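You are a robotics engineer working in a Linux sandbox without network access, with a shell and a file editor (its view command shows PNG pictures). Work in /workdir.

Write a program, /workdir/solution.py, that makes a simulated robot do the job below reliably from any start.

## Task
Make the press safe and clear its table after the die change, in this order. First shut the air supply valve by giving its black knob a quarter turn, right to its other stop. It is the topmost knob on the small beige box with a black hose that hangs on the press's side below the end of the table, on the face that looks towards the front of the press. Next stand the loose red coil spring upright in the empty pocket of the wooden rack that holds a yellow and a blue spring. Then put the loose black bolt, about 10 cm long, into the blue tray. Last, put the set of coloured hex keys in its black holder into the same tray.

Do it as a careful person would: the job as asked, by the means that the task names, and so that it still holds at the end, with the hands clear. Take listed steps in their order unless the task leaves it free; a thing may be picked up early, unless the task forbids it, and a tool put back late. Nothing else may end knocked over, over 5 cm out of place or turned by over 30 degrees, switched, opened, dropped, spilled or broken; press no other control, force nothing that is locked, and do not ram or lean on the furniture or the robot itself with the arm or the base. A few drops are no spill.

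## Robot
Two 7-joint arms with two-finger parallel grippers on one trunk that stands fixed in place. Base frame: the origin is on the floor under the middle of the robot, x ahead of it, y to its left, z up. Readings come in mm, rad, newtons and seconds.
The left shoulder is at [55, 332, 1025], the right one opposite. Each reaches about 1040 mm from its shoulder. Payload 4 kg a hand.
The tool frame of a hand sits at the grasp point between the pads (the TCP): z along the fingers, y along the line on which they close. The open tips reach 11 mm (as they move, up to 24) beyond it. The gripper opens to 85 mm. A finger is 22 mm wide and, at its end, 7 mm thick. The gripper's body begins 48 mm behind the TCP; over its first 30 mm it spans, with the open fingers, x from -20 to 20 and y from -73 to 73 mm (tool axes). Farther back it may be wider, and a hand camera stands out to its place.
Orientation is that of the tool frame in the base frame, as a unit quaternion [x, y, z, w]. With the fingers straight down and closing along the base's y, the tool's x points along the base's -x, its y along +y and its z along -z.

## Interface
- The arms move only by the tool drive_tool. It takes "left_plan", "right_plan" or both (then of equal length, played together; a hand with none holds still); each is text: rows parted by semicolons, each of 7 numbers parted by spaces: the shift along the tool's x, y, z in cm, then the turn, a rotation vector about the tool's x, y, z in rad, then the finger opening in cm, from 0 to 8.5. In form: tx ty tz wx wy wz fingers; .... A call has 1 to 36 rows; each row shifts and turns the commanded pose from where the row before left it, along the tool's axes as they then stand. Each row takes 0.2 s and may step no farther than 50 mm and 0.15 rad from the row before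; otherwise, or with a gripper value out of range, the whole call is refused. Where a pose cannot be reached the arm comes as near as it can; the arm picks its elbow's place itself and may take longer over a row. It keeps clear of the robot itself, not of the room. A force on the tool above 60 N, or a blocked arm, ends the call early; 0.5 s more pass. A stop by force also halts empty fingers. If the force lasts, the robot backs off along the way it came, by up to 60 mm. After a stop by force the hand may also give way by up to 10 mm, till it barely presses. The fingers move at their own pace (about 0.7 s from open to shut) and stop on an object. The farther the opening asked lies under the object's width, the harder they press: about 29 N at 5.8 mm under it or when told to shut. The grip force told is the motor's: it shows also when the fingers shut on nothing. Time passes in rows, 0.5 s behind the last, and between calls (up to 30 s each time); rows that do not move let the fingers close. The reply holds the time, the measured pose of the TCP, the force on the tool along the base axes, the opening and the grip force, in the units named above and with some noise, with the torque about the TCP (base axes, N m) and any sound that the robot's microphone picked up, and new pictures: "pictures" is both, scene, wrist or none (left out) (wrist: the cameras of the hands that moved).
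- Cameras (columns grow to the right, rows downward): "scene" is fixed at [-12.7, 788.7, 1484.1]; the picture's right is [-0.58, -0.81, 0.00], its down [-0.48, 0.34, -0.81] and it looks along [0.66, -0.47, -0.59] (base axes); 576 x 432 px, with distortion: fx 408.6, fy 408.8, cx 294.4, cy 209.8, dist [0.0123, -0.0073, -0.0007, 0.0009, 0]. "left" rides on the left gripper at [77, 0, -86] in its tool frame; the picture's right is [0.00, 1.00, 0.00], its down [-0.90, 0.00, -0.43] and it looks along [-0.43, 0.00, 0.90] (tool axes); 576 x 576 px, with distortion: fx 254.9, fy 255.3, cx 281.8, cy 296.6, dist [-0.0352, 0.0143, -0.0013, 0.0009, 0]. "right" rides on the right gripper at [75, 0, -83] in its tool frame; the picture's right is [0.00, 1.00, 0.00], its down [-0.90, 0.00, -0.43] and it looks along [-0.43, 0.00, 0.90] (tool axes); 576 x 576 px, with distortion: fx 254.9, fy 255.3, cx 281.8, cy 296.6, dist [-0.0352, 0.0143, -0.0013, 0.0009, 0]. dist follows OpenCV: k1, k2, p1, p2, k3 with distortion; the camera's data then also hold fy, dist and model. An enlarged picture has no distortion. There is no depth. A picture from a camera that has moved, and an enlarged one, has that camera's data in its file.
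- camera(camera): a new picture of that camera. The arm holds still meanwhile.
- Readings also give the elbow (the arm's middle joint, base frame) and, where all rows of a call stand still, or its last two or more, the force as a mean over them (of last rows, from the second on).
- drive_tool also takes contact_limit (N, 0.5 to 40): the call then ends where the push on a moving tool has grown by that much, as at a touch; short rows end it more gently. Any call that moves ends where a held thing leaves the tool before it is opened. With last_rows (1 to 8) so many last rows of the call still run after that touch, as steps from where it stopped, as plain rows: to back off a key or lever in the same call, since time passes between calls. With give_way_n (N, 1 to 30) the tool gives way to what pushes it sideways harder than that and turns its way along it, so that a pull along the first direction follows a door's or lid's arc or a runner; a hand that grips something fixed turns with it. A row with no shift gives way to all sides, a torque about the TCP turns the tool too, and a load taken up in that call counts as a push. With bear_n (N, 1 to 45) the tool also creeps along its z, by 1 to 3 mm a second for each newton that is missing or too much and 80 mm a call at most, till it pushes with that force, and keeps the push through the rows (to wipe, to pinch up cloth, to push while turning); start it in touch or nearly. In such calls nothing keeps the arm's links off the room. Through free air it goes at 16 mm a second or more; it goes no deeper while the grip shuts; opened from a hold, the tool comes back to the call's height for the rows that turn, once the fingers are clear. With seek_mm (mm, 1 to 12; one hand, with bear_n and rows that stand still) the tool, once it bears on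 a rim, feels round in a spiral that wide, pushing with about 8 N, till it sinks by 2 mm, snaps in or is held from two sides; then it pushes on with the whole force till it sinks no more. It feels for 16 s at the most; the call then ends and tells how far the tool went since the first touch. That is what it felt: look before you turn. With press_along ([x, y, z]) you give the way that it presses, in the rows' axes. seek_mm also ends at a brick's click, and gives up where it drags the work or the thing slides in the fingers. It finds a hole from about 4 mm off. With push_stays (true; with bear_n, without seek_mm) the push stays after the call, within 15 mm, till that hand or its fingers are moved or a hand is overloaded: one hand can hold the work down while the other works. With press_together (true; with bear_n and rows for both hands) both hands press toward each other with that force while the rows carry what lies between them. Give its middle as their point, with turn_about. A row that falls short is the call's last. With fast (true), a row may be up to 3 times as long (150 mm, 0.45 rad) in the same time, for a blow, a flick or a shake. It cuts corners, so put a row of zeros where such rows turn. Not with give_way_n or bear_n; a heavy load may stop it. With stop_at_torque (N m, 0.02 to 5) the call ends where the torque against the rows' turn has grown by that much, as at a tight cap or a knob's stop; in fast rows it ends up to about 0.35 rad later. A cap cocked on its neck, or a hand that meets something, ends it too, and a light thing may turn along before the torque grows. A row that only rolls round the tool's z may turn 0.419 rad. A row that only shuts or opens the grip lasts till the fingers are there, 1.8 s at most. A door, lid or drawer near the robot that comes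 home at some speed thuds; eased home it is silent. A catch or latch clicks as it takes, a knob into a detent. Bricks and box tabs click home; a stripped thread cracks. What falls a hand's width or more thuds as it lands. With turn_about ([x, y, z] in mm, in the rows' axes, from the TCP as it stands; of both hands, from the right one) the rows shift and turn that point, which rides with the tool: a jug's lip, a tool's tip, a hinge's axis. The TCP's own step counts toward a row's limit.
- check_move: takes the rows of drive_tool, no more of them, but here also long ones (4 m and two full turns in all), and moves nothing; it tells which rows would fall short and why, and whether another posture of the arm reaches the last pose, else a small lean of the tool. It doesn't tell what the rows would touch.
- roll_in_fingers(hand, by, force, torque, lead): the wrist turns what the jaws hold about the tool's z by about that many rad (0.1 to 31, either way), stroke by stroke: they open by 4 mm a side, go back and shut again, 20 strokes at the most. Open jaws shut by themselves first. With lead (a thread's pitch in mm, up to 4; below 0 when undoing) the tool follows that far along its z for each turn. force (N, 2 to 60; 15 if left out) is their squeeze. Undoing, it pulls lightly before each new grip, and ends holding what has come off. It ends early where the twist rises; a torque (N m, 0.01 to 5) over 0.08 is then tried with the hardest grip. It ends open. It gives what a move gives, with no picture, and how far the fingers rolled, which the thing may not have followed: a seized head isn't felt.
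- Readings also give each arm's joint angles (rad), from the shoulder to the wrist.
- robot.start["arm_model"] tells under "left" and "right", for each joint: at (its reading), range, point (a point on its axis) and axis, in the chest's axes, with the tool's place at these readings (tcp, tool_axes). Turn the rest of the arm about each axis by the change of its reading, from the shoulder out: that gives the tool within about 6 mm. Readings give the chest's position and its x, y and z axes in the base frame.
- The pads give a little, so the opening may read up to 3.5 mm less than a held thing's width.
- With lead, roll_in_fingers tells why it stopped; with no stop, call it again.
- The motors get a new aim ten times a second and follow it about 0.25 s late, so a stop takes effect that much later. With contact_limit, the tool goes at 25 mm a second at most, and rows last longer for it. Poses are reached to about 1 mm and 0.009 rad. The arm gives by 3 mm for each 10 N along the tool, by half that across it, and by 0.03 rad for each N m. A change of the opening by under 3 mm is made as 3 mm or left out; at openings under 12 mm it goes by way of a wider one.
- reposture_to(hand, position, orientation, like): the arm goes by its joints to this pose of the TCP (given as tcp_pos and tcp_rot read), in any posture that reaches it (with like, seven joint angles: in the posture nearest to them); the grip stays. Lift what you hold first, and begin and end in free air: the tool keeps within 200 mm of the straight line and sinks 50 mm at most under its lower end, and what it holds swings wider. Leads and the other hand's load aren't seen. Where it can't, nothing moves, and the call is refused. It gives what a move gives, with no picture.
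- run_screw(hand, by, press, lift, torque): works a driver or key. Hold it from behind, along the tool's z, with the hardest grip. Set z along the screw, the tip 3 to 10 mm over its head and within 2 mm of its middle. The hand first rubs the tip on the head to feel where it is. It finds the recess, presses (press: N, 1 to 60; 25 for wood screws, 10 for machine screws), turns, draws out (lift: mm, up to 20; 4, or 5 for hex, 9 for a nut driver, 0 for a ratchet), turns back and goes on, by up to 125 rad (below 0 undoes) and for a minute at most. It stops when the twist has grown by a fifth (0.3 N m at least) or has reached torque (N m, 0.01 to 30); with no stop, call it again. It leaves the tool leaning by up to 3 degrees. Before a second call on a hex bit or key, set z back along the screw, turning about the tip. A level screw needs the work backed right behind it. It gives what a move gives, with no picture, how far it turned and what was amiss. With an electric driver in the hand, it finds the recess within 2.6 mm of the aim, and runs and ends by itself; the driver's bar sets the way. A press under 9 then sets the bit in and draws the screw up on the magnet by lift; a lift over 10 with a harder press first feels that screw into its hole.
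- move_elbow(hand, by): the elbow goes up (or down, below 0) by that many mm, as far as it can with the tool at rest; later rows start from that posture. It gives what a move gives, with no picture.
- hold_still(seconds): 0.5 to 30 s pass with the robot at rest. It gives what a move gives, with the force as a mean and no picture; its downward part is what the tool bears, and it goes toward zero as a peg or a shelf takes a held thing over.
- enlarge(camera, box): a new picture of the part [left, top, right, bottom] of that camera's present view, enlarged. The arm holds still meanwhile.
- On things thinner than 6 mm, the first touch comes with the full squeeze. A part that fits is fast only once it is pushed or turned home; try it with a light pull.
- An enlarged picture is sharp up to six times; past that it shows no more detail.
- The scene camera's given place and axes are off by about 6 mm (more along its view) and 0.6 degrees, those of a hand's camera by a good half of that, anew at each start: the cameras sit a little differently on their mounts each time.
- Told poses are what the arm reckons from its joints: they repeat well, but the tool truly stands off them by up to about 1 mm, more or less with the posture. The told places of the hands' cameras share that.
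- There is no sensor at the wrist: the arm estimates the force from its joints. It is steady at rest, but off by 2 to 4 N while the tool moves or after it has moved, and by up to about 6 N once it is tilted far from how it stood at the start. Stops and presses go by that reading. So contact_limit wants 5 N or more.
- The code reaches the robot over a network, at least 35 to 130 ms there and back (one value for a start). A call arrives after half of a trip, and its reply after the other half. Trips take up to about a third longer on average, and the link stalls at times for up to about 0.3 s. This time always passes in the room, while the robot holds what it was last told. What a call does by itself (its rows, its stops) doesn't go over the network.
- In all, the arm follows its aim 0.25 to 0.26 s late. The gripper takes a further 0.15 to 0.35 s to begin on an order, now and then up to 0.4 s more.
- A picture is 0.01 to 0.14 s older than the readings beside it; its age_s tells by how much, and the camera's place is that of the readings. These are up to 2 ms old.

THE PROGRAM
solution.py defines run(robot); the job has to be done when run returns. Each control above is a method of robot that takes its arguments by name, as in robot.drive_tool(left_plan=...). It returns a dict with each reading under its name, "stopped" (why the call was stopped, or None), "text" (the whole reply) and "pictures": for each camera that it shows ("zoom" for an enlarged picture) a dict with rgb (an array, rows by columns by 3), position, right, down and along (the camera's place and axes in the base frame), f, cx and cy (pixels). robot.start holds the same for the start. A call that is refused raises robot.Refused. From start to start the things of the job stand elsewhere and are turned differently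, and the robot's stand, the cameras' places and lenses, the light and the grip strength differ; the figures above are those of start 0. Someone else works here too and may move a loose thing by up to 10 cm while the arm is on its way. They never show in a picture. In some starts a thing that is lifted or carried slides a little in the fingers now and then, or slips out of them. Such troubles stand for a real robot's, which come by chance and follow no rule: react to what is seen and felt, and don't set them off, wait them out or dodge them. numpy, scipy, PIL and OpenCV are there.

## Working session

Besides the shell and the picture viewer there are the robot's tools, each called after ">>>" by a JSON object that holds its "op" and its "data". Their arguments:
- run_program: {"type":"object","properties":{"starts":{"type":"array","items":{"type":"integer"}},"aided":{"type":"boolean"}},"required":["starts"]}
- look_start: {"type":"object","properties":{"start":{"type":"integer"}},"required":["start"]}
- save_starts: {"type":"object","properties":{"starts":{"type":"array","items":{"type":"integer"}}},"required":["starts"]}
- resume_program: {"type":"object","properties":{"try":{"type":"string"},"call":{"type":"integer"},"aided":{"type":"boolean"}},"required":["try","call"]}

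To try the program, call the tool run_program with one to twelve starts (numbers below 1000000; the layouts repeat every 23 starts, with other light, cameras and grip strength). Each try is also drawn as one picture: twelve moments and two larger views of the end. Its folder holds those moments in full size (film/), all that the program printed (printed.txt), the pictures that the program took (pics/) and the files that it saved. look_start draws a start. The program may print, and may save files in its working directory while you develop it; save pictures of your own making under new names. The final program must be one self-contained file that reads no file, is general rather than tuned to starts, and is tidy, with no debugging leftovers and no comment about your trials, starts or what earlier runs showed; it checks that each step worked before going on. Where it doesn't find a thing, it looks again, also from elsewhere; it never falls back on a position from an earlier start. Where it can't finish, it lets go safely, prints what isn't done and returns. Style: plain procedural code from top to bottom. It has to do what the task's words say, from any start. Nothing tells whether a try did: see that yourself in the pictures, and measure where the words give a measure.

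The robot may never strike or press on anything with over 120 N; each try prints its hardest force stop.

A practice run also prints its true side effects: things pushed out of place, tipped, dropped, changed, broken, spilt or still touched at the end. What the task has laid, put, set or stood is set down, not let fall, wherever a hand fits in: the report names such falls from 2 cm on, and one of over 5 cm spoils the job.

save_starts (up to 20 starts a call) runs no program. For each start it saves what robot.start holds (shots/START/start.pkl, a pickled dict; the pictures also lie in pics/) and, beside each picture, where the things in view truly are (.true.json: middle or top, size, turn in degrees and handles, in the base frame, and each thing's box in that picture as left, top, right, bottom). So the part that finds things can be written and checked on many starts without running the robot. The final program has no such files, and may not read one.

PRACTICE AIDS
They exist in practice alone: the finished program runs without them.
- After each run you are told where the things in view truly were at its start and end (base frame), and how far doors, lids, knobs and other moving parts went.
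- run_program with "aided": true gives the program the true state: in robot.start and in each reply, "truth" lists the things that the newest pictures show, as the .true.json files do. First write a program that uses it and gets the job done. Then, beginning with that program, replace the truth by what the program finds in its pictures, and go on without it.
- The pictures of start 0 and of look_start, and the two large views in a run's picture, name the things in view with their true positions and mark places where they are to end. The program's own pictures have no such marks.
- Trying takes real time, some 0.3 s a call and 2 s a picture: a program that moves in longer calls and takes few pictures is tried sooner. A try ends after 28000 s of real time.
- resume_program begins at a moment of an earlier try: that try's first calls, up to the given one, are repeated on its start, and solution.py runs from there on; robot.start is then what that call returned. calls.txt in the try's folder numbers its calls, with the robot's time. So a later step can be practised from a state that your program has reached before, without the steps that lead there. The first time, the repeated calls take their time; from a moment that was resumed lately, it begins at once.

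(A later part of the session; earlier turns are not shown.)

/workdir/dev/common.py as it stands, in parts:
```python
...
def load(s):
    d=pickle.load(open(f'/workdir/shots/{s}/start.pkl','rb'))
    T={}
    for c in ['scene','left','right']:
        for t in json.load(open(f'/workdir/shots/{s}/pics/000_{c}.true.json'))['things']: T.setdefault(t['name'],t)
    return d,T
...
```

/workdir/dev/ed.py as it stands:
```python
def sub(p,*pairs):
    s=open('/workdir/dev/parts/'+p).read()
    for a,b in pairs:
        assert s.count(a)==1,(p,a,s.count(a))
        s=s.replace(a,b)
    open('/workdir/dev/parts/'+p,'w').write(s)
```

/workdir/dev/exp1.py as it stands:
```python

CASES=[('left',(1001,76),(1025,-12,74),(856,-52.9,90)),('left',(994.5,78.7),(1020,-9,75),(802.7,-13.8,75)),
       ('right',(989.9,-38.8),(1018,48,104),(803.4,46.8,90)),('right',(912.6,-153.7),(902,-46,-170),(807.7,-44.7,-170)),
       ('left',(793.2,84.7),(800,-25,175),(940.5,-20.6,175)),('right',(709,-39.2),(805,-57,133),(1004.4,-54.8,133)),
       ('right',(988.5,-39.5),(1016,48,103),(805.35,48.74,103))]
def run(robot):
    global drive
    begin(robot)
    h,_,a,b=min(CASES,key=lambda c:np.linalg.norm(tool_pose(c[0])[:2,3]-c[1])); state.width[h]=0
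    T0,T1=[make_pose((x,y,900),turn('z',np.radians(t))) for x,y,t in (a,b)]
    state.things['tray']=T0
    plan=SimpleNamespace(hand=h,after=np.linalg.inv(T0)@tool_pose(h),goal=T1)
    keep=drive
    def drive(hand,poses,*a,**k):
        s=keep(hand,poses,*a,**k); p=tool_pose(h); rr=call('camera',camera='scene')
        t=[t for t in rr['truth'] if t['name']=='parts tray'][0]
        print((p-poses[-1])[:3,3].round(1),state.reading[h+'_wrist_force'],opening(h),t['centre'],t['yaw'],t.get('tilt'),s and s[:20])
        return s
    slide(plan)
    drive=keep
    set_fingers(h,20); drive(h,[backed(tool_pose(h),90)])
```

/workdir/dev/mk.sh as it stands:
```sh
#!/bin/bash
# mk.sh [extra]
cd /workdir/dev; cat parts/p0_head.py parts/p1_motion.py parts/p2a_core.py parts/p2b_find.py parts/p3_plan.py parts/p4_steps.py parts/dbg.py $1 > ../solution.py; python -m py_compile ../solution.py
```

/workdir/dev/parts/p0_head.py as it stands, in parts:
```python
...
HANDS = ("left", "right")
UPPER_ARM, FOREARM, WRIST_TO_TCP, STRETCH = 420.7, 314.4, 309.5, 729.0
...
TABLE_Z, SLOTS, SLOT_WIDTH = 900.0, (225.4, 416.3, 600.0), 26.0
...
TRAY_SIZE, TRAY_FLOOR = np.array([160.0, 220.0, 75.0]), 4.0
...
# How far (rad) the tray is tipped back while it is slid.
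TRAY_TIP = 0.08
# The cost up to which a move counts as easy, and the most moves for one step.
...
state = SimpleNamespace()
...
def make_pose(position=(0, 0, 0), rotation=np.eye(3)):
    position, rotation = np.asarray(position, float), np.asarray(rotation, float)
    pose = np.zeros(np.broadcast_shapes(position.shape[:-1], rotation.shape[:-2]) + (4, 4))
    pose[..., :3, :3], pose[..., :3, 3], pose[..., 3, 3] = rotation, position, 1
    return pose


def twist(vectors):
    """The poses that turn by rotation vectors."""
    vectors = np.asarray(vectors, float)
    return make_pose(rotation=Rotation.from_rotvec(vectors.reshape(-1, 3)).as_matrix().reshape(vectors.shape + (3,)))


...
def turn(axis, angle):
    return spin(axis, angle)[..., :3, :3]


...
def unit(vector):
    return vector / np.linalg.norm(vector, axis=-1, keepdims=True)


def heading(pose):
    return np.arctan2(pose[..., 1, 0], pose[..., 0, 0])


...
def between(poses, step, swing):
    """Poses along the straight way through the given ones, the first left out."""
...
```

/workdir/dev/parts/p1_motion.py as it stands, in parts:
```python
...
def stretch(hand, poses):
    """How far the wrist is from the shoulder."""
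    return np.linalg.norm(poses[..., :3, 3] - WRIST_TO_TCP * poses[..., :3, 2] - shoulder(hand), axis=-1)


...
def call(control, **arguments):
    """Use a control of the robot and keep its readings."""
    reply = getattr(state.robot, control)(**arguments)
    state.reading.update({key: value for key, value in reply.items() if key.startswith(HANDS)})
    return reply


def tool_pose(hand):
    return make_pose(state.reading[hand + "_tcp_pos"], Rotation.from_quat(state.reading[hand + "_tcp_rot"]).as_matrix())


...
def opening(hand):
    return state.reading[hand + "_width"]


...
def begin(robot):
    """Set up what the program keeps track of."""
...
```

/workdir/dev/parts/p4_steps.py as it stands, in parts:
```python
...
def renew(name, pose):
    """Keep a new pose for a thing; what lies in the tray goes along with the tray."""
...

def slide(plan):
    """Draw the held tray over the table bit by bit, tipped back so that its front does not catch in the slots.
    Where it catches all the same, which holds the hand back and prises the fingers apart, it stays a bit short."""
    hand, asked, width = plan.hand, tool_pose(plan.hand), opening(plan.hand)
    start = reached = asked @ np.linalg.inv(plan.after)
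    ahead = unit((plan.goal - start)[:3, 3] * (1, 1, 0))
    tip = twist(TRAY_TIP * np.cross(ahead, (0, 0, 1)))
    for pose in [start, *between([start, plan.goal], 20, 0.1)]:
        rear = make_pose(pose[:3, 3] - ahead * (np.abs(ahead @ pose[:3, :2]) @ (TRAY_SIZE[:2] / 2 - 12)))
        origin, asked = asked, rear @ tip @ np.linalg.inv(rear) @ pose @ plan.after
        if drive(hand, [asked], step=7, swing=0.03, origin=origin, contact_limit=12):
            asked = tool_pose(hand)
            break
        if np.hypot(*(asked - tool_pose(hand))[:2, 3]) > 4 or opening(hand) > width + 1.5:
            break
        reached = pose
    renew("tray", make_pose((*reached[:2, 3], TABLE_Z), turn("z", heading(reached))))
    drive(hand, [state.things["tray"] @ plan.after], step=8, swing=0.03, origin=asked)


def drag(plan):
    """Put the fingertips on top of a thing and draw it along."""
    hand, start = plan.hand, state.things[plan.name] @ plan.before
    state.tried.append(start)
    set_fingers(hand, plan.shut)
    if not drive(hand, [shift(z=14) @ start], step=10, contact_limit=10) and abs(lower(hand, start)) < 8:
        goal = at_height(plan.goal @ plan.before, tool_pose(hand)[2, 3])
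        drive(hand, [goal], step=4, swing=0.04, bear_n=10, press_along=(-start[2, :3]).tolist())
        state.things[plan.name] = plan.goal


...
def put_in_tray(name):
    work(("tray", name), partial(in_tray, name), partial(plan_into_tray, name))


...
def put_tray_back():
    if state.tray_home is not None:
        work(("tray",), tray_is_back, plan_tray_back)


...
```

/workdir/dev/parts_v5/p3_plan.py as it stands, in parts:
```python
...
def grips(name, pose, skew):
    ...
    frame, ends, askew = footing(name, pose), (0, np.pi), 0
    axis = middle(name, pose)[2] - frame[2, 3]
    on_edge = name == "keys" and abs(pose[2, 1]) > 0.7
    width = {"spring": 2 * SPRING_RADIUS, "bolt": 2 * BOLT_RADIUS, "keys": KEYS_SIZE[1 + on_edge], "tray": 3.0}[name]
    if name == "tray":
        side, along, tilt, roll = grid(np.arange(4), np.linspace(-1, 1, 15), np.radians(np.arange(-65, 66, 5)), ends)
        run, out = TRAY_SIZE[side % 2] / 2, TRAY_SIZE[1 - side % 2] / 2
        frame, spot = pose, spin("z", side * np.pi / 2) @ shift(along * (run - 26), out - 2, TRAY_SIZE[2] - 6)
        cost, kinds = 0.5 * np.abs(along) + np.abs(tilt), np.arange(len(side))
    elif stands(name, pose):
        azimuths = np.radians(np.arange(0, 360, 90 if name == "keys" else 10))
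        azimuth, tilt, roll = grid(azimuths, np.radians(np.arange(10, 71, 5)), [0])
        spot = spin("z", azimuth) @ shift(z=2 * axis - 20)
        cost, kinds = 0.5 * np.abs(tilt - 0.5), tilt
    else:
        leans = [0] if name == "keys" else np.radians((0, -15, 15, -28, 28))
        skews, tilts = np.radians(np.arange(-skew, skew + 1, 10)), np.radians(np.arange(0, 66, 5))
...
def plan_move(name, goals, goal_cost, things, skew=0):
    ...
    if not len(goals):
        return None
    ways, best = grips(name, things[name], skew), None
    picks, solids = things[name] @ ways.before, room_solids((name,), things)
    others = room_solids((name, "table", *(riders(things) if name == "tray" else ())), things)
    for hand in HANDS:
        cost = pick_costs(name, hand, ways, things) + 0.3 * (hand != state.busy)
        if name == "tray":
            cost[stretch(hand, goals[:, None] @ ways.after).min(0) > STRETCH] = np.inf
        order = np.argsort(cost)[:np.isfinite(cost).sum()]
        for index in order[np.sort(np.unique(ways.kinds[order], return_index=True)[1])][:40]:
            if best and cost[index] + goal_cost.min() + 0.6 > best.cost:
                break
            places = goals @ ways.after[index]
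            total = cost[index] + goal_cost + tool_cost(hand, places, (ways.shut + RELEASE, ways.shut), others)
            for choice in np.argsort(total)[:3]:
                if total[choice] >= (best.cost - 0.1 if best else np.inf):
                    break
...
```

>>> {"op": "resume_program", "data": {"try": "031_start491", "call": 141, "aided": true}}

```text
start 491: the program ran to its end; ended at 376 s after 14 calls; force stops 0; side effects: nut tray was pushed out of place; picture: runs/053_start491/film.png
truly, at the start (base frame, mm): air supply valve middle [626.0, -36.0, 533.0], turned to 45.0 degrees (shut -45.0, open 45.0); die spring middle [790.0, -248.0, 945.0], turned -91.0 degrees; free spring pocket top [765.0, -360.0, 911.0], turned 90.0 degrees; short slot bolt middle [734.0, -12.0, 950.0], turned 54.0 degrees; parts tray middle [1015.0, 49.0, 937.0], turned 103.0 degrees; hex key set middle [965.0, -285.0, 914.0], turned -104.0 degrees
truly, at the end (base frame, mm): air supply valve middle [626.0, -36.0, 533.0], turned to -45.0 degrees (shut -45.0, open 45.0); die spring middle [763.0, -360.0, 957.0], turned -101.0 degrees; short slot bolt middle [898.0, 58.0, 954.0], turned 68.0 degrees; parts tray middle [958.0, 46.0, 937.0], turned 99.0 degrees; hex key set middle [748.0, -215.0, 914.0], turned -180.0 degrees; small step block middle [1056.0, -140.0, 917.0], turned -155.0 degrees; die spring middle [881.0, -360.0, 957.0], turned 90.0 degrees; die spring middle [823.0, -360.0, 957.0], turned 90.0 degrees; spring rack middle [823.0, -360.0, 922.0], turned 180.0 degrees; rear heel block middle [1145.0, -300.0, 909.0], turned -180.0 degrees; rear die strap middle [1210.0, -300.0, 928.0], turned -180.0 degrees; clamp nut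 middle [1226.0, -300.0, 946.0], turned -180.0 degrees
truly, parts that move: air supply valve turns from -45 (shut) to 45 (open) degrees: 45 at the start, -45 to 45 on the way, -45 at the end
[-1.8  1.5 -9.4] [3.3, 0.5, -3.7] 3.3 [1019.0, 50.0, 937.0] 104.0 0 None
[ 0.4 -0.1 -8.6] [2.4, -0.2, -4.8] 3.3 [1001.0, 48.0, 938.0] 102.0 0 None
[ 0.1 -1.2 -5.8] [3.9, -0.2, -5.6] 3.6 [982.0, 47.0, 939.0] 101.0 1 None
[ 0.9 -0.4  0.6] [2.5, -2.0, -3.9] 3.9 [963.0, 46.0, 943.0] 100.0 3 None
[ 2.5 -3.7  1.7] [9.7, -1.5, -3.8] 5.1 [952.0, 40.0, 945.0] 95.0 4 None
[-0.9  0.9  4.9] [4.2, 1.2, 1.1] 3.3 [957.0, 49.0, 942.0] 99.0 3 None
```

>>> {"op": "resume_program", "data": {"try": "031_start243", "call": 180, "aided": true}}

```text
start 243: the program ran to its end; ended at 510 s after 14 calls; force stops 0; side effects: nut tray was pushed out of place; picture: runs/054_start243/film.png
truly, at the start (base frame, mm): air supply valve middle [626.0, -87.0, 533.0], turned to 45.0 degrees (shut -45.0, open 45.0); die spring middle [773.0, -325.0, 945.0], turned 114.0 degrees; free spring pocket top [765.0, -410.0, 911.0], turned 90.0 degrees; short slot bolt middle [739.0, -105.0, 950.0], turned 110.0 degrees; parts tray middle [1019.0, -10.0, 937.0], turned 74.0 degrees; hex key set middle [985.0, -260.0, 914.0], turned -165.0 degrees
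truly, at the end (base frame, mm): air supply valve middle [626.0, -87.0, 533.0], turned to -45.0 degrees (shut -45.0, open 45.0); die spring middle [764.0, -412.0, 957.0], turned 107.0 degrees; free spring pocket top [765.0, -410.0, 911.0], turned 90.0 degrees; short slot bolt middle [903.0, -22.0, 954.0], turned 101.0 degrees; parts tray middle [964.0, -11.0, 937.0], turned 76.0 degrees; hex key set middle [739.0, -270.0, 914.0], turned -180.0 degrees; small step block middle [1056.0, -190.0, 917.0], turned -155.0 degrees
truly, parts that move: air supply valve turns from -45 (shut) to 45 (open) degrees: 45 at the start, -45 to 45 on the way, -45 at the end
[ 0.6  0.3 -8.9] [2.2, -0.5, -3.4] 3.1 [1026.0, -10.0, 937.0] 75.0 0 None
[-0.3  0.1 -8.9] [2.3, 2.7, -5.7] 3.1 [1006.0, -10.0, 938.0] 75.0 0 None
[-0.4  0.1 -8.2] [2.2, 1.0, -4.9] 3.1 [986.0, -11.0, 938.0] 75.0 0 None
[0.4 0.6 0.7] [1.8, 0.0, -4.8] 4.3 [968.0, -9.0, 943.0] 75.0 4 None
[3.9 5.4 4. ] [8.5, 2.8, -3.2] 5.5 [959.0, -3.0, 946.0] 79.0 5 None
[0.4 0.1 3.1] [4.4, -0.1, 0.0] 3.1 [963.0, -12.0, 940.0] 75.0 1 None
```

```bash
cd /workdir/dev; python - <<'E'
s=open('parts/p4_steps.py').read()
a=s.index('def slide(plan):'); b=s.index('def drag(plan):')
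new='''def tipped(pose, grip, ahead):
    """The tool's pose that tips the held tray back on its rear edge, with a twist against its sag in the fingers."""
    rear = make_pose(pose[:3, 3] - ahead * (np.abs(ahead @ pose[:3, :2]) @ (TRAY_SIZE[:2] / 2 - 12)))
    tool = rear @ twist(TRAY_TIP * np.cross(ahead, (0, 0, 1))) @ np.linalg.inv(rear) @ pose @ grip
    against = twist(TRAY_SAG * unit(np.cross(pose[:3, 3] - tool[:3, 3], (0, 0, 1))))
    return make_pose(tool[:3, 3], (against @ tool)[:3, :3])


def slide(plan):
    """Draw the held tray over the table bit by bit, tipped back so that its front does not catch in the slots.
    Where it catches all the same, which holds the hand back and prises the fingers apart, it stays a bit short."""
    hand, asked, width = plan.hand, tool_pose(plan.hand), opening(plan.hand)
    start = reached = asked @ np.linalg.inv(plan.after)
    ahead = unit((plan.goal - start)[:3, 3] * (1, 1, 0))
    for pose in [start, *between([start, plan.goal], 20, 0.1)]:
        origin, asked = asked, tipped(pose, plan.after, ahead)
        if drive(hand, [asked], step=7, swing=0.03, origin=origin, contact_limit=12):
            asked = tool_pose(hand)
            break
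        if np.hypot(*(asked - tool_pose(hand))[:2, 3]) > 4 or opening(hand) > width + 15:
            break
        reached = pose
    renew("tray", make_pose((*reached[:2, 3], TABLE_Z), turn("z", heading(reached))))
    drive(hand, [state.things["tray"] @ plan.after], step=8, swing=0.03, origin=asked)


'''
open('parts/p4_steps.py','w').write(s[:a]+new+s[b:])
from ed import sub
sub('p0_head.py',('TRAY_TIP = 0.08','TRAY_TIP, TRAY_SAG = 0.08, 0.1'))
E
./mk.sh exp1.py
```

```text
(no output)
```

>>> {"op": "resume_program", "data": {"try": "027_start105", "call": 121, "aided": true}}

```text
start 105: the program ran to its end; ended at 313 s after 16 calls; force stops 0; side effects: nut tray was pushed out of place; picture: runs/055_start105/film.png
truly, at the start (base frame, mm): air supply valve middle [626.0, -87.0, 533.0], turned to 45.0 degrees (shut -45.0, open 45.0); die spring middle [773.0, -325.0, 945.0], turned 114.0 degrees; free spring pocket top [765.0, -410.0, 911.0], turned 90.0 degrees; short slot bolt middle [739.0, -105.0, 950.0], turned 110.0 degrees; parts tray middle [1019.0, -10.0, 937.0], turned 74.0 degrees; hex key set middle [985.0, -260.0, 914.0], turned -165.0 degrees
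truly, at the end (base frame, mm): air supply valve middle [626.0, -87.0, 533.0], turned to -45.0 degrees (shut -45.0, open 45.0); die spring middle [764.0, -410.0, 957.0], turned 108.0 degrees; free spring pocket top [765.0, -410.0, 911.0], turned 90.0 degrees; short slot bolt middle [894.0, -48.0, 954.0], turned 110.0 degrees; parts tray middle [955.0, -30.0, 937.0], turned 85.0 degrees; hex key set middle [737.0, -265.0, 914.0], turned -180.0 degrees; small step block middle [1056.0, -190.0, 917.0], turned -155.0 degrees
truly, parts that move: air supply valve turns from -45 (shut) to 45 (open) degrees: 45 at the start, -45 to 45 on the way, -45 at the end
[-0.1  0.1 -8.9] [1.3, -1.9, -1.7] 5.3 [1025.0, -10.0, 937.0] 75.0 0 None
[-0.9  0.  -8.8] [0.9, -1.1, -3.7] 5.3 [1006.0, -14.0, 938.0] 77.0 0 None
[-0.3  0.4 -8.9] [1.9, 2.0, -5.8] 5.3 [988.0, -19.0, 938.0] 79.0 0 None
[-0.   0.1 -5.7] [1.1, -0.5, -3.8] 5.3 [970.0, -23.0, 940.0] 81.0 2 None
[2.2 1.8 0.5] [4.1, -0.7, -3.4] 5.9 [955.0, -24.0, 943.0] 83.0 3 None
[3.3 2.8 1.9] [6.9, 0.9, -5.2] 8.4 [945.0, -25.0, 946.0] 90.0 4 None
[ 1.3 -3.1  6.6] [2.4, -3.1, 0.0] 3.7 [951.0, -31.0, 945.0] 84.0 5 None
```

>>> {"op": "resume_program", "data": {"try": "031_start491", "call": 141, "aided": true}}

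```text
start 491: the program ran to its end; ended at 383 s after 28 calls; force stops 0; side effects: nut tray was pushed out of place; picture: runs/056_start491/film.png
truly, at the start (base frame, mm): air supply valve middle [626.0, -36.0, 533.0], turned to 45.0 degrees (shut -45.0, open 45.0); die spring middle [790.0, -248.0, 945.0], turned -91.0 degrees; free spring pocket top [765.0, -360.0, 911.0], turned 90.0 degrees; short slot bolt middle [734.0, -12.0, 950.0], turned 54.0 degrees; parts tray middle [1015.0, 49.0, 937.0], turned 103.0 degrees; hex key set middle [965.0, -285.0, 914.0], turned -104.0 degrees
truly, at the end (base frame, mm): air supply valve middle [626.0, -36.0, 533.0], turned to -45.0 degrees (shut -45.0, open 45.0); die spring middle [763.0, -360.0, 957.0], turned -101.0 degrees; short slot bolt middle [738.0, 67.0, 954.0], turned 60.0 degrees; parts tray middle [802.0, 45.0, 937.0], turned 89.0 degrees; hex key set middle [748.0, -215.0, 914.0], turned -180.0 degrees; die spring middle [823.0, -360.0, 957.0], turned 90.0 degrees; spring rack middle [823.0, -360.0, 922.0], turned 180.0 degrees; die spring middle [881.0, -360.0, 957.0], turned 90.0 degrees; small step block middle [1056.0, -140.0, 917.0], turned -155.0 degrees
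truly, parts that move: air supply valve turns from -45 (shut) to 45 (open) degrees: 45 at the start, -45 to 45 on the way, -45 at the end
[ -0.1  -0.1 -10.3] [1.7, -0.9, -2.4] 4.8 [1020.0, 49.0, 938.0] 104.0 0 None
[ -0.2   0.1 -10.5] [4.2, 0.3, -3.9] 4.8 [1001.0, 49.0, 938.0] 102.0 0 None
[ -0.2  -0.1 -10.2] [3.8, -0.2, -6.3] 4.8 [981.0, 49.0, 938.0] 101.0 0 None
[ 0.3 -0.5 -8.4] [3.3, -0.8, -6.7] 4.8 [962.0, 48.0, 939.0] 100.0 1 None
[ 0.2 -0.9  0.4] [2.7, 0.5, -6.6] 6.0 [944.0, 46.0, 944.0] 98.0 3 None
[ 0.7 -2.   0.1] [3.1, -2.1, -3.1] 6.0 [924.0, 46.0, 943.0] 97.0 3 None
[ 0.6 -0.7 -1. ] [3.4, -0.3, -6.0] 5.7 [904.0, 47.0, 943.0] 96.0 3 None
[ 0.3 -0.7 -0.4] [6.0, -0.7, -5.3] 5.7 [885.0, 46.0, 943.0] 95.0 3 None
[ 0.7 -1.7  0.5] [4.4, -0.8, -6.2] 5.7 [865.0, 46.0, 944.0] 93.0 3 None
[ 0.2 -1.7  0.3] [3.2, -0.4, -4.8] 5.7 [846.0, 46.0, 944.0] 92.0 4 None
[ 0.  -0.9  0.7] [4.9, -0.7, -4.9] 5.7 [826.0, 46.0, 944.0] 91.0 4 None
[ 0.5 -2.3  0.2] [3.5, -0.8, -5.1] 5.7 [807.0, 45.0, 944.0] 89.0 3 None
[ 1.2 -1.7  3.4] [5.6, 0.0, -0.3] 3.3 [802.0, 46.0, 941.0] 90.0 2 None
```

>>> {"op": "resume_program", "data": {"try": "031_start243", "call": 180, "aided": true}}

```text
start 243: the program ran to its end; ended at 509 s after 14 calls; force stops 0; side effects: nut tray was pushed out of place; picture: runs/057_start243/film.png
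truly, at the start (base frame, mm): air supply valve middle [626.0, -87.0, 533.0], turned to 45.0 degrees (shut -45.0, open 45.0); die spring middle [773.0, -325.0, 945.0], turned 114.0 degrees; free spring pocket top [765.0, -410.0, 911.0], turned 90.0 degrees; short slot bolt middle [739.0, -105.0, 950.0], turned 110.0 degrees; parts tray middle [1019.0, -10.0, 937.0], turned 74.0 degrees; hex key set middle [985.0, -260.0, 914.0], turned -165.0 degrees
truly, at the end (base frame, mm): air supply valve middle [626.0, -87.0, 533.0], turned to -45.0 degrees (shut -45.0, open 45.0); die spring middle [764.0, -412.0, 957.0], turned 107.0 degrees; free spring pocket top [765.0, -410.0, 911.0], turned 90.0 degrees; short slot bolt middle [902.0, -22.0, 954.0], turned 101.0 degrees; parts tray middle [964.0, -11.0, 937.0], turned 75.0 degrees; hex key set middle [739.0, -270.0, 914.0], turned -180.0 degrees; small step block middle [1056.0, -190.0, 917.0], turned -155.0 degrees
truly, parts that move: air supply valve turns from -45 (shut) to 45 (open) degrees: 45 at the start, -45 to 45 on the way, -45 at the end
[ 0.4  0.9 -9.9] [1.3, -1.3, -3.5] 4.8 [1026.0, -10.0, 938.0] 75.0 0 None
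[  0.2  -0.1 -10.1] [1.7, 2.2, -4.0] 4.8 [1006.0, -12.0, 938.0] 75.0 0 None
[ 0.1  0.  -9.5] [2.0, 1.3, -5.9] 4.8 [986.0, -12.0, 938.0] 75.0 0 None
[ 0.6 -0.4 -3.3] [2.4, 0.5, -6.7] 5.5 [969.0, -11.0, 943.0] 75.0 2 None
[5.2 5.2 3.4] [8.3, 2.6, -4.3] 6.7 [959.0, -4.0, 947.0] 79.0 4 None
[ 1.8 -0.3  3.2] [4.5, 0.5, 0.4] 3.1 [963.0, -12.0, 940.0] 75.0 2 None
```

```bash
cd /workdir/dev; cat > s4.py <<'E'
import sys,glob,re,numpy as np,pickle
rows={}
for d in sorted(sum([glob.glob(f'/workdir/runs/{p}_start*/debug.txt') for p in sys.argv[1:]],[])):
    st=int(d.split('start')[1].split('/')[0]); T=open(d).read()
    try: L=pickle.load(open(d.replace('debug.txt','log.pkl'),'rb'))
    except Exception: continue
    e=[l for l in L if 'tray' in l['things'] and l['press'] is not None]
    if not e: continue
    e=e[0]; P=np.linalg.inv(e['press'])@e['things']['tray']
    front=P[0,3]-abs(P[0,0])*80-abs(P[0,1])*110
    plans=[p.replace('move-','') for p in re.findall(r'PLAN (\S+)',T)]
    plans=[p for p in plans if not p.startswith('spring')]
    rows.setdefault(st%23,[]).append((st,round(e['press'][0,3]),e['things']['tray'][:2,3].round(),round(front),' '.join(p.split('/')[0][:6]+p.split('/')[1]+p.split('/')[3][1:] for p in plans)))
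for k in sorted(rows):
    for r in rows[k][:2]: print(k,*r)
E
python s4.py 034 035 031 033
```

```text
0 1012 513 [708. 620.] 252 boltl45 keysl40 keysl15
0 1035 521 [710. 621.] 252 boltl45 keysl65 keysl15 keysl15 keysl15 keysl15
1 484 624 [981.  71.] 233 boltl45 keysl65 trayr60 keysr30 trayr60
1 1013 628 [986.  77.] 235 boltl45 drag-kr48 keysl55 trayr60 keysr40 keysr40 trayr60
2 485 630 [950.  -5.] 212 boltl50 boltl50 drag-kr56 keysr65 trayr55 trayr40 keysr30 keysr30 keysr30 trayr55
2 1014 628 [951.  -5.] 214 boltl50 drag-kr60 keysr65 trayr55 keysr35 trayr55
3 1015 572 [908.  11.] 247 boltl50 trayr45 keysr35 trayr45
4 1016 622 [916.  39.] 164 boltr45 trayr50 keysr30 trayr50
5 1017 513 [785. 678.] 346 boltl30 drag-kl44 keysl50 trayl30 keysl25 trayl25
6 489 624 [1006.  -17.] 248 boltr55 drag-kr60 drag-kr44 keysr50 trayr60 trayr30 keysr25 trayr60
6 1018 626 [1012.  -14.] 252 boltr55 drag-kr60 trayr55 keysr35 drag-kr44 keysr40 keysr25 trayr55
7 1019 511 [767. 703.] 350 boltl35 keysl25 keysl25
8 491 625 [1015.   44.] 265 boltl55 drag-kr56 keysr50 trayr60 trayr55 trayr30 keysr30 trayr60
8 1020 626 [1019.   51.] 267 boltl55 drag-kr60 keysr50 trayr60 trayr55 keysr45 trayr60
9 1021 577 [947. -44.] 238 boltr45 trayl50 trayr25 keysr25 trayr40
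10 1022 513 [761. 692.] 315 boltl30 keysl25
11 1023 673 [942. -22.] 179 boltr45 keysr40 trayl55 keysr30 keysr30 keysr30 trayl50 trayl50
12 1001 511 [765. 671.] 306 boltl30 keysl25
12 1024 515 [767. 669.] 300 boltl30 keysl25 keysl25
13 243 624 [1016.  -13.] 264 boltr55 boltr55 boltr55 boltr55 keysr50 trayl60 trayl50 trayl50 keysr30 trayl60
13 473 625 [1018.   -7.] 265 boltr55 keysr50 trayl60 trayl60 keysr35 trayl60
14 497 627 [1002.  -49.] 278 boltr60 drag-kr64 keysr50 trayr55 keysr35 trayr55
14 1003 627 [1000.  -51.] 277 boltr60 drag-kr64 keysr50 trayr55 trayr45 keysr30 trayr55 trayr55
15 498 622 [937. -44.] 233 boltr45 keysr45 trayr45 keysr35 trayr45
15 1004 625 [940. -39.] 233 boltr50 keysr45 trayr50 keysr35 keysr35 trayr45
16 499 625 [1004.  -56.] 244 boltr50 keysr65 trayr55 keysr35 trayr55
16 1005 624 [1003.  -55.] 245 boltr50 keysr65 trayr55 keysr35 trayr55 trayr55
17 1006 628 [913.  34.] 164 boltr40 trayl45 keysr30 trayl45
17 1029 623 [909.  29.] 165 boltr40 trayl45 keysr30 trayl45
18 1007 513 [796. 698.] 342 boltl40 keysl30
18 1030 515 [797. 697.] 342 boltl40 keysl30
19 1008 512 [773. 666.] 347 boltl30 keysl35
19 1031 513 [774. 670.] 346 boltl30 keysl35
20 503 578 [1010.  -50.] 313 boltr55 keysr60 trayr60 trayr25 keysr20 trayr55
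20 1009 576 [982. -87.] 311 boltr55 boltr55 boltr55 boltr55 boltr55 boltr55 boltr55 boltr55 boltr55 boltr55 boltr55 boltr55 boltr55 boltr55 boltr55 boltr55
21 1010 481 [717. 740.] 320 boltl30 keysl30
21 1033 477 [715. 736.] 320 boltl30 trayl25 keysl25 trayl25
22 505 576 [904. -42.] 230 boltr45 drag-kr44 keysr45 trayr45 keysr30 trayr45
22 1011 576 [904. -42.] 229 boltr45 drag-kr44 keysr50 trayr45 keysr35 trayr45
```

```bash
cd /workdir/dev; python - <<'E'
s=open('parts/p4_steps.py').read()
a=s.index('def tipped(pose'); b=s.index('def drag(plan):')
new='''def slide(plan):
    """Draw the held tray over the table bit by bit, tipped back so that its front does not catch in the slots.
    Where it catches all the same, which holds the hand back and prises the fingers apart, it stays a bit short."""
    hand, asked, width = plan.hand, tool_pose(plan.hand), opening(plan.hand)
    start = reached = asked @ np.linalg.inv(plan.after)
    ahead = unit((plan.goal - start)[:3, 3] * (1, 1, 0))
    tip = twist(TRAY_TIP * np.cross(ahead, (0, 0, 1)))
    for pose in [start, *between([start, plan.goal], 20, 0.1)]:
        rear = make_pose(pose[:3, 3] - ahead * (np.abs(ahead @ pose[:3, :2]) @ (TRAY_SIZE[:2] / 2 - 12)))
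        origin, asked = asked, rear @ tip @ np.linalg.inv(rear) @ pose @ plan.after
        if drive(hand, [asked], step=7, swing=0.03, origin=origin, contact_limit=12):
            asked = tool_pose(hand)
            break
        if np.hypot(*(asked - tool_pose(hand))[:2, 3]) > 4 or opening(hand) > width + 3:
            break
        reached = pose
    renew("tray", make_pose((*reached[:2, 3], TABLE_Z), turn("z", heading(reached))))
    drive(hand, [state.things["tray"] @ plan.after], step=8, swing=0.03, origin=asked)


'''
open('parts/p4_steps.py','w').write(s[:a]+new+s[b:])
from ed import sub
sub('p0_head.py',('TRAY_TIP, TRAY_SAG = 0.08, 0.1','TRAY_TIP = 0.06'))
sub('p3_plan.py',('''        cost, kinds = 0.5 * np.abs(along) + np.abs(tilt), np.arange(len(side))''','''        cost, kinds = np.abs(tilt), np.arange(len(side))'''),
('''            cost[stretch(hand, goals[:, None] @ ways.after).min(0) > STRETCH] = np.inf
''','''            cost += (110 - (picks - things[name])[:, :3, 3] @ unit((goals[0] - things[name])[:3, 3])) / 80
            cost[stretch(hand, goals[:, None] @ ways.after).min(0) > STRETCH] = np.inf
'''))
E
cat > exp3.py <<'E'

RUNS=[('027_start105',113),('031_start243',171),('031_start491',132),('034_start1020',135)]
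def run(robot):
    global drive
    begin(robot); best=None
    for r,c in RUNS:
        for l in pickle.load(open(f'/workdir/runs/{r}/log.pkl','rb')):
            d=sum(np.linalg.norm(np.array(l['reading'][h+'_tcp_pos'])-state.reading[h+'_tcp_pos']) for h in HANDS)+abs(l['call']-c)
            if best is None or d<best[0]: best=d,l,r
    _,l,r=best; print(r,l['call'])
    state.press,state.mount,state.things=l['press'],l['mount'],dict(l['things'])
    keep=drive
    def drive(hand,poses,*a,**k):
        s=keep(hand,poses,*a,**k); p=tool_pose(hand)
        if 'origin' in k:
            rr=call('camera',camera='scene'); t=[t for t in rr['truth'] if t['name']=='parts tray'][0]
            print(p[:2,3].round(),(p-poses[-1])[:3,3].round(0),opening(hand),[round(x) for x in t['centre']],t.get('tilt'),(s or '')[:7])
        return s
    put_in_tray('keys'); put_tray_back()
E
./mk.sh exp3.py; for r in 027_start105 031_start243 031_start491 034_start1020; do grep -B8 -m1 "PLAN move-tray" ../runs/$r/debug.txt | grep picture; done
```

```text
  [106] picture keys left keys [ 737. -265.  914.] -180
  [109] picture stock
  [165] picture keys left keys [ 739. -270.  914.] -180
  [168] picture stock
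  [129] picture keys left keys [ 748. -215.  914.] -180
  [132] picture stock
  [132] picture keys left keys [ 752. -218.  914.] -179
  [135] picture stock
```

```bash
cd /workdir/dev; sed -i "s/^RUNS=.*/RUNS=[('027_start105',109),('031_start243',168),('031_start491',132),('034_start1020',135)]/" exp3.py; ./mk.sh exp3.py
```

```text
(no output)
```

>>> {"op": "resume_program", "data": {"try": "031_start243", "call": 168, "aided": true}}

```text
start 243: the program ran to its end; ended at 741 s after 149 calls; force stops 0; side effects: none; picture: runs/058_start243/film.png
truly, at the start (base frame, mm): air supply valve middle [626.0, -87.0, 533.0], turned to 45.0 degrees (shut -45.0, open 45.0); die spring middle [773.0, -325.0, 945.0], turned 114.0 degrees; free spring pocket top [765.0, -410.0, 911.0], turned 90.0 degrees; short slot bolt middle [739.0, -105.0, 950.0], turned 110.0 degrees; parts tray middle [1019.0, -10.0, 937.0], turned 74.0 degrees; hex key set middle [985.0, -260.0, 914.0], turned -165.0 degrees
truly, at the end (base frame, mm): air supply valve middle [626.0, -87.0, 533.0], turned to -45.0 degrees (shut -45.0, open 45.0); die spring middle [764.0, -412.0, 957.0], turned 107.0 degrees; free spring pocket top [765.0, -410.0, 911.0], turned 90.0 degrees; short slot bolt middle [954.0, -19.0, 954.0], turned 99.0 degrees; parts tray middle [1016.0, -10.0, 937.0], turned 74.0 degrees; hex key set middle [1048.0, -8.0, 918.0], turned -157.0 degrees; small step block middle [1056.0, -190.0, 917.0], turned -155.0 degrees
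truly, parts that move: air supply valve turns from -45 (shut) to 45 (open) degrees: 45 at the start, -45 to 45 on the way, -45 at the end
031_start243 168
move-tray/l/c5/t60 [999.  80.] [ 1.  0. -7.] 3.1 [1025, -9, 938] 0 
[979.  78.] [ 0. -1. -5.] 3.1 [1006, -11, 938] 1 
[960.  78.] [ 1. -0. -5.] 3.1 [986, -11, 939] 1 
[940.  78.] [ 1. -0. -1.] 4.1 [967, -11, 941] 2 
[926.  82.] [6. 4. 5.] 5.5 [959, -4, 945] 4 
[936.  76.] [ 1. -2.  2.] 3.1 [964, -13, 941] 2 
move-tray/r/c4/t50 [894. -73.] [ 1. -0. -1.] 3.1 [970, -15, 943] 2 
[876. -73.] [1. 0. 0.] 3.1 [951, -14, 944] 3 
[859. -72.] [1. 0. 0.] 3.1 [933, -13, 944] 3 
[841. -72.] [1. 0. 1.] 3.1 [916, -13, 944] 3 
[822. -72.] [1. 0. 0.] 3.1 [898, -13, 945] 2 
[805. -73.] [ 1. -0. -1.] 3.1 [880, -14, 943] 2 
[787. -73.] [ 1. -0. -1.] 3.1 [862, -14, 944] 2 
[769. -73.] [ 1. -0. -1.] 3.1 [844, -13, 943] 2 
[750. -72.] [ 0. -0. -0.] 3.1 [825, -13, 944] 2 
[733. -73.] [ 1. -1. -0.] 3.1 [809, -13, 940] 2 
[729. -72.] [ 1. -0.  5.] 3.1 [805, -12, 937] 0 
move-keys/r/c6/t30 SLIP move-keys/r/c6/t30 move-tray/l/c6/t60 [774.  78.] [ 0.  1. -2.] 3.1 [803, -9, 940] 1 
[794.  79.] [0. 1. 2.] 3.1 [820, -9, 937] 0 
[812.  77.] [-1. -0.  2.] 3.1 [836, -11, 937] 0 
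[832.  78.] [-1.  0.  2.] 3.1 [856, -11, 937] 0 
[852.  78.] [-1.  0.  2.] 3.1 [876, -10, 937] 0 
[871.  78.] [-1.  0.  2.] 3.1 [895, -10, 937] 0 
[891.  79.] [-1.  1.  2.] 3.1 [915, -10, 937] 0 
[911.  79.] [-1.  1.  2.] 3.1 [934, -10, 937] 0 
[931.  79.] [-0.  1.  2.] 3.1 [954, -10, 937] 0 
[950.  79.] [-1.  1.  2.] 3.1 [973, -9, 937] 0 
[969.  79.] [-1.  0.  2.] 3.1 [992, -10, 937] 0 
[989.  79.] [-1.  0.  2.] 3.1 [1011, -9, 937] 0 
[994.  78.] [-1. -0.  8.] 3.1 [1016, -10, 937] 0
```

>>> {"op": "resume_program", "data": {"try": "031_start491", "call": 132, "aided": true}}

```text
start 491: the program crashed; ended at 1140 s after 346 calls; force stops 0; side effects: nut tray was pushed out of place; picture: runs/059_start491/film.png
truly, at the start (base frame, mm): air supply valve middle [626.0, -36.0, 533.0], turned to 45.0 degrees (shut -45.0, open 45.0); die spring middle [790.0, -248.0, 945.0], turned -91.0 degrees; free spring pocket top [765.0, -360.0, 911.0], turned 90.0 degrees; short slot bolt middle [734.0, -12.0, 950.0], turned 54.0 degrees; parts tray middle [1015.0, 49.0, 937.0], turned 103.0 degrees; hex key set middle [965.0, -285.0, 914.0], turned -104.0 degrees
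truly, at the end (base frame, mm): air supply valve middle [626.0, -36.0, 533.0], turned to -45.0 degrees (shut -45.0, open 45.0); die spring middle [763.0, -360.0, 957.0], turned -101.0 degrees; free spring pocket top [765.0, -360.0, 911.0], turned 90.0 degrees; short slot bolt middle [739.0, 55.0, 954.0], turned 73.0 degrees; parts tray middle [801.0, 47.0, 937.0], turned 103.0 degrees; hex key set middle [739.0, -191.0, 914.0], turned -164.0 degrees; die spring middle [823.0, -360.0, 957.0], turned 90.0 degrees; spring rack middle [823.0, -360.0, 922.0], turned 180.0 degrees; die spring middle [881.0, -360.0, 957.0], turned 90.0 degrees
truly, parts that move: air supply valve turns from -45 (shut) to 45 (open) degrees: 45 at the start, -45 to 45 on the way, -45 at the end
031_start491 132
move-tray/r/c5/t60 [996. -39.] [ 0. -1. -7.] 3.3 [1019, 48, 937] 0 
[976. -38.] [-0.  0. -7.] 3.3 [999, 49, 938] 0 
[957. -39.] [ 1. -0. -3.] 3.3 [981, 48, 939] 1 
[937. -38.] [ 0.  0. -2.] 3.6 [961, 48, 940] 2 
[918. -38.] [0. 1. 0.] 3.9 [942, 48, 942] 2 
[898. -39.] [-0.  0.  0.] 3.9 [923, 47, 942] 2 
[878. -38.] [-0.  1.  0.] 3.9 [903, 47, 942] 2 
[859. -39.] [ 0.  0. -0.] 3.6 [884, 47, 942] 2 
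[839. -39.] [-0.  0.  0.] 3.6 [864, 47, 942] 2 
[819. -39.] [-1.  1.  0.] 3.6 [844, 47, 942] 2 
[800. -40.] [-0.  0.  0.] 3.6 [825, 46, 942] 2 
[780. -39.] [-1.  1. -0.] 3.6 [805, 47, 942] 2 
[777. -39.] [0. 1. 3.] 3.3 [802, 48, 941] 2 
move-keys/r/c4/t15 move-keys/r/c4/t15 move-keys/r/c4/t15 move-keys/r/c4/t15 move-keys/r/c4/t15 move-keys/l/c10/t45 move-keys/l/c10/t45 move-keys/r/c4/t15 move-keys/r/c4/t15 move-keys/l/c10/t45 move-keys/r/c4/t15 move-keys/r/c4/t15 move-keys/l/c10/t45 move-keys/l/c10/t45 move-keys/r/c4/t15 Traceback (most recent call last):
  File "<frozen runpy>", line 203, in _run_module_as_main
  File "<frozen runpy>", line 88, in _run_code
  File "solution.py", line 1707, in run
    put_in_tray('keys'); put_tray_back()
    ~~~~~~~~~~~^^^^^^^^
  File "solution.py", line 1538, in put_in_tray
    work(("tray", name), partial(in_tray, name), partial(plan_into_tray, name))
    ~~~~^^^^^^^^^^^^^^^^^^^^^^^^^^^^^^^^^^^^^^^^^^^^^^^^^^^^^^^^^^^^^^^^^^^^^^^
  File "solution.py", line 1489, in work
    raise Trouble("too many attempts failed")
<run_path>.Trouble: too many attempts failed
```

```bash
cd /workdir/dev; grep -n -m1 "PLAN move-keys" ../runs/059_start491/debug.txt; sed -n '/PLAN move-keys/,$p' ../runs/059_start491/debug.txt | head -90 | cut -c1-200
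```

```text
54:PLAN move-keys/r/c4/t15 from [ 748.27 -215.23  900.  ] to [ 740.33 -141.07  900.  ]
PLAN move-keys/r/c4/t15 from [ 748.27 -215.23  900.  ] to [ 740.33 -141.07  900.  ]
  [45] 408.3 drive r [ 686.2 -176.6 1179.8] w64.5 g0.0 F[1.9, -0.4, 0.8]  
  [47] 410.5 drive r [ 727.8 -215.8 1058. ] w64.5 g0.0 F[1.0, -1.6, 2.9]  
  [48] picture keys back 130 keys [ 748. -215.  914.] -180
     locate keys [0.65] ([749.0, -215.0, 914.0], -180, 'up 1.0') err -1.1 0.3 0.0 yaw 0.4 moved 1 0.6s
  [49] 412.7 drive r [ 739.9 -214.6  979.1] w64.5 g0.0 F[0.8, -0.2, 1.5]  
  [50] picture keys back 50 keys [ 769. -175.  914.] -179
     locate keys [0.05, 0.72] ([768.0, -180.0, 914.0], -179, 'up 1.0') err 0.6 5.3 0.0 yaw -0.4 moved 40 7.6s
  [51] 421.7 drive r [ 728.1 -215.8 1058.6] w64.5 g0.2 F[-1.0, -0.7, 0.8]  
PLAN move-keys/r/c4/t15 from [ 768.47 -180.27  900.  ] to [ 740.33 -141.07  900.  ]
  [53] 431.2 drive r [ 748.2 -180.2 1057.5] w64.5 g0.0 F[1.6, -0.1, -0.6]  
  [54] picture keys back 130 keys [ 777. -160.  914.] -179
     locate keys [0.14, 0.7] ([778.0, -160.0, 914.0], -179, 'up 1.0') err -1.3 0.3 0.0 yaw -0.1 moved 22 10.2s
  [55] 442.2 drive r [ 748.7 -181.7 1059. ] w64.5 g0.0 F[1.3, 0.0, 0.7]  
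PLAN move-keys/r/c4/t15 from [ 778.32 -160.26  900.  ] to [ 740.33 -141.07  900.  ]
  [57] 453.3 drive r [ 758.3 -160.1 1058.5] w64.5 g0.0 F[1.3, -0.1, 1.1]  
  [58] picture keys back 130 keys [ 777. -160.  914.] -179
     locate keys [0.68] ([779.0, -160.0, 914.0], -179, 'up 1.0') err -1.7 0.1 0.0 yaw -0.1 moved 0 0.7s
  [59] 455.7 drive r [ 769.  -159.8  978.3] w64.5 g0.1 F[-0.5, 0.7, 1.2]  
  [60] picture keys back 50 keys [ 777. -160.  914.] -179
     locate keys [0.73] ([779.0, -161.0, 914.0], -179, 'up 1.0') err -1.9 1.2 0.0 yaw -0.2 moved 1 0.6s
  [61] 459.1 drive r [ 776.6 -161.7  929.5] w64.5 g0.0 F[1.1, -0.3, -0.1]  
  [62] 460.9 drive r [ 776.3 -161.4  930. ] w36.0 g24.4 F[0.6, 0.9, 0.7]  
  [63] 461.7 drive r [ 775.5 -161.6  948.8] w36.0 g25.3 F[0.0, -1.0, -2.9]  
  [64] 462.9 drive r [ 738.1 -141.9  949.9] w36.0 g24.5 F[0.6, -1.2, -1.7]  
  [65] 463.7 drive r [ 737.2 -141.6  949.1] w36.0 g25.2 F[0.0, -0.7, -1.3]  
  [66] 464.6 drive r [ 737.4 -142.2  940. ] w36.0 g24.5 F[0.2, -0.9, -0.5]  
  [67] 467.1 drive r [ 737.8 -141.6  930.1] w36.0 g24.7 F[0.4, -0.6, 1.2] stopped in row 10 (right hand): the force on the tool changed by as much as was asked; the 
  [68] 468.3 drive r [ 737.9 -141.6  930.3] w52.5 g0.1 F[0.5, -1.0, 1.3]  
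  [69] 469.6 drive r [ 725.9 -144.3 1018.6] w52.5 g0.1 F[1.9, -0.1, 0.9]  
  [70] 471.0 drive r [ 726.  -144.4 1019.4] w85.2 g0.2 F[1.9, -0.2, 1.6]  
  [71] picture keys left keys [ 739. -141.  914.] -165
     locate keys [0.69] ([740.0, -140.0, 914.0], -165, 'up 1.0') err -1.4 -0.2 0.0 yaw 0.3 moved 1 0.6s
  [73] picture stock
     locate rack [0.52] ([823.0, -358.0, 922.0], 1, 'up 1.0') err -0.1 2.0 0.0 yaw 0.5 moved 2 0.9s
     locate tray [0.52] ([803.0, 44.0, 938.0], 104, 'up 1.0') err -3.7 -1.2 0.0 yaw 1.0 moved 4 0.6s
     locate spring [0.53] ([763.0, -358.0, 956.0], -15, 'up 1.0') err -2.4 -0.1 -0.5 yaw -0.0 moved 2 0.6s
     locate keys [0.58] ([740.0, -141.0, 914.0], -164, 'up 1.0') err -0.7 -0.2 0.0 yaw 1.0 moved 1 0.5s
     locate bolt [0.63] ([740.0, 59.0, 954.0], 56, 'up 1.0') err 4.4 0.5 -0.0 yaw -16.5 BAD moved 2 0.5s
PLAN move-keys/r/c4/t15 from [ 740.29 -140.42  900.  ] to [ 740.7  -191.07  900.  ]
  [74] 484.5 drive r [ 686.4 -175.8 1179.4] w64.5 g0.1 F[2.8, -0.9, -0.2]  
  [76] 486.7 drive r [ 719.9 -146.6 1058.7] w64.5 g0.0 F[1.0, 0.3, -0.2]  
  [77] picture keys back 130 keys [ 739. -141.  914.] -165
     locate keys [0.65] ([741.0, -140.0, 914.0], -164, 'up 1.0') err -1.7 -0.4 0.0 yaw 1.2 moved 1 0.4s
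  [78] 488.6 drive r [ 732.3 -142.7  978.6] w64.5 g0.0 F[-0.5, -0.1, 1.8]  
  [79] picture keys back 50 keys [ 739. -141.  914.] -165
     locate keys [0.71] ([740.0, -141.0, 914.0], -164, 'up 1.0') err -1.2 0.2 0.0 yaw 0.6 moved 1 0.6s
  [80] 491.9 drive r [ 736.8 -141.5  930.8] w64.5 g0.1 F[0.7, -1.1, 1.2]  
  [81] 493.8 drive r [ 737.  -141.6  930.4] w36.0 g24.5 F[1.7, -0.3, 1.7]  
  [82] 494.5 drive r [ 736.7 -141.9  948. ] w36.0 g24.5 F[-0.1, -0.6, -2.9]  
  [83] 495.6 drive r [ 738.  -191.9  951.8] w36.0 g24.2 F[0.0, -0.9, -1.4]  
  [84] 496.4 drive r [ 738.1 -192.1  950.5] w36.0 g24.9 F[0.3, -0.5, -1.6]  
  [85] 497.5 drive r [ 738.  -191.5  939.7] w36.0 g24.9 F[0.8, -0.5, 0.0]  
  [86] 500.1 drive r [ 738.  -190.8  930.5] w36.0 g24.9 F[1.4, 0.0, 0.7] stopped in row 10 (right hand): the force on the tool changed by as much as was asked; the 
  [87] 501.3 drive r [ 738.  -190.7  930.4] w52.5 g0.0 F[1.5, 0.0, 0.1]  
  [88] 502.6 drive r [ 725.9 -195.4 1020. ] w52.5 g0.1 F[0.0, -1.6, 0.6]  
  [89] 504.0 drive r [ 726.1 -195.4 1019.7] w85.2 g0.1 F[0.2, -1.0, 0.6]  
  [90] picture keys left keys [ 740. -190.  914.] -165
     locate keys [0.71] ([742.0, -190.0, 914.0], -165, 'up 1.0') err -1.6 0.4 0.0 yaw -0.0 moved 2 0.6s
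  [92] picture stock
     locate rack [0.53] ([823.0, -358.0, 922.0], 0, 'up 1.0') err 0.1 2.2 0.0 yaw -0.0 moved 2 0.8s
     locate tray [0.53] ([803.0, 43.0, 938.0], 104, 'up 1.0') err -4.1 -1.3 0.0 yaw 0.6 moved 3 0.6s
     locate spring [0.53] ([763.0, -358.0, 956.0], -15, 'up 1.0') err -2.1 -0.3 -0.5 yaw 0.0 moved 2 0.6s
     locate keys [0.48, 0.48] ([742.0, -190.0, 914.0], -163, 'up 1.0') err -1.9 0.5 0.0 yaw 2.3 moved 2 13.8s
     locate bolt [0.66] ([740.0, 59.0, 954.0], 62, 'up 1.0') err 4.2 0.7 -0.0 yaw -11.3 BAD moved 0 0.5s
PLAN move-keys/r/c4/t15 from [ 741.66 -189.97  900.  ] to [ 740.33 -141.07  900.  ]
  [93] 528.5 drive r [ 686.1 -176.2 1179.5] w64.5 g0.1 F[0.8, 0.7, 0.4]  
  [95] 530.7 drive r [ 721.8 -194.7 1059.5] w64.5 g0.0 F[-0.1, -0.4, 1.8]  
  [96] picture keys back 130 keys [ 740. -190.  914.] -165
     locate keys [0.67] ([741.0, -190.0, 914.0], -165, 'up 1.0') err -1.4 0.3 0.0 yaw 0.3 moved 0 0.5s
  [97] 532.7 drive r [ 733.  -192.2  978.7] w64.5 g0.1 F[0.1, -0.3, 1.5]  
  [98] picture keys back 50 keys [ 740. -190.  914.] -165
     locate keys [0.74] ([742.0, -190.0, 914.0], -165, 'up 1.0') err -1.9 0.7 0.0 yaw 0.4 moved 1 0.6s
  [99] 536.0 drive r [ 738.7 -190.4  929.4] w64.5 g0.1 F[-0.5, -0.9, 1.6]  
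  [100] 537.2 drive r [ 738.4 -190.5  929.3] w36.0 g24.8 F[-1.0, -0.5, 1.8]  
  [101] 538.2 drive r [ 738.6 -190.5  949.3] w36.0 g24.8 F[0.6, 0.6, -1.8]  
  [102] 539.1 drive r [ 737.6 -143.4  949.6] w36.0 g24.5 F[0.7, -1.0, -0.2]  
  [103] 539.9 drive r [ 737.4 -141.   949.4] w36.0 g24.5 F[0.1, -0.8, -0.3]  
  [104] 540.9 drive r [ 736.9 -141.6  940.4] w36.0 g24.9 F[1.5, -0.3, -0.9]  
  [105] 543.4 drive r [ 738.4 -141.3  929.5] w36.0 g25.1 F[1.2, 0.0, 1.2] stopped in row 10 (right hand): the force on the tool changed by as much as was asked; the 
  [106] 544.6 drive r [ 738.4 -141.3  929.5] w52.5 g0.0 F[0.8, 0.0, 0.9]  
  [107] 545.9 drive r [ 726.2 -144.1 1017.9] w52.5 g0.1 F[1.0, -0.5, 0.3]  
  [108] 547.3 drive r [ 726.3 -144.2 1018.9] w85.2 g0.1 F[0.7, -0.1, 0.9]  
  [109] picture keys left keys [ 740. -141.  914.] -165
     locate keys [0.68] ([742.0, -140.0, 914.0], -165, 'up 1.0') err -2.0 -0.2 0.0 yaw 0.3 moved 2 0.5s
  [111] picture stock
     locate rack [0.53] ([823.0, -358.0, 922.0], 0, 'up 1.0') err -0.4 2.0 0.0 yaw 0.3 moved 2 0.7s
     locate tray [0.52] ([803.0, 43.0, 938.0], 104, 'up 1.0') err -4.1 -1.5 0.0 yaw 0.5 moved 4 0.6s
     locate spring [0.54] ([763.0, -358.0, 956.0], -15, 'up 1.0') err -2.2 -0.1 -0.5 yaw -0.0 moved 1 0.6s
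     locate keys [0.57] ([740.0, -140.0, 914.0], -164, 'up 1.0') err -0.5 -0.5 0.0 yaw 0.7 moved 2 0.4s
```

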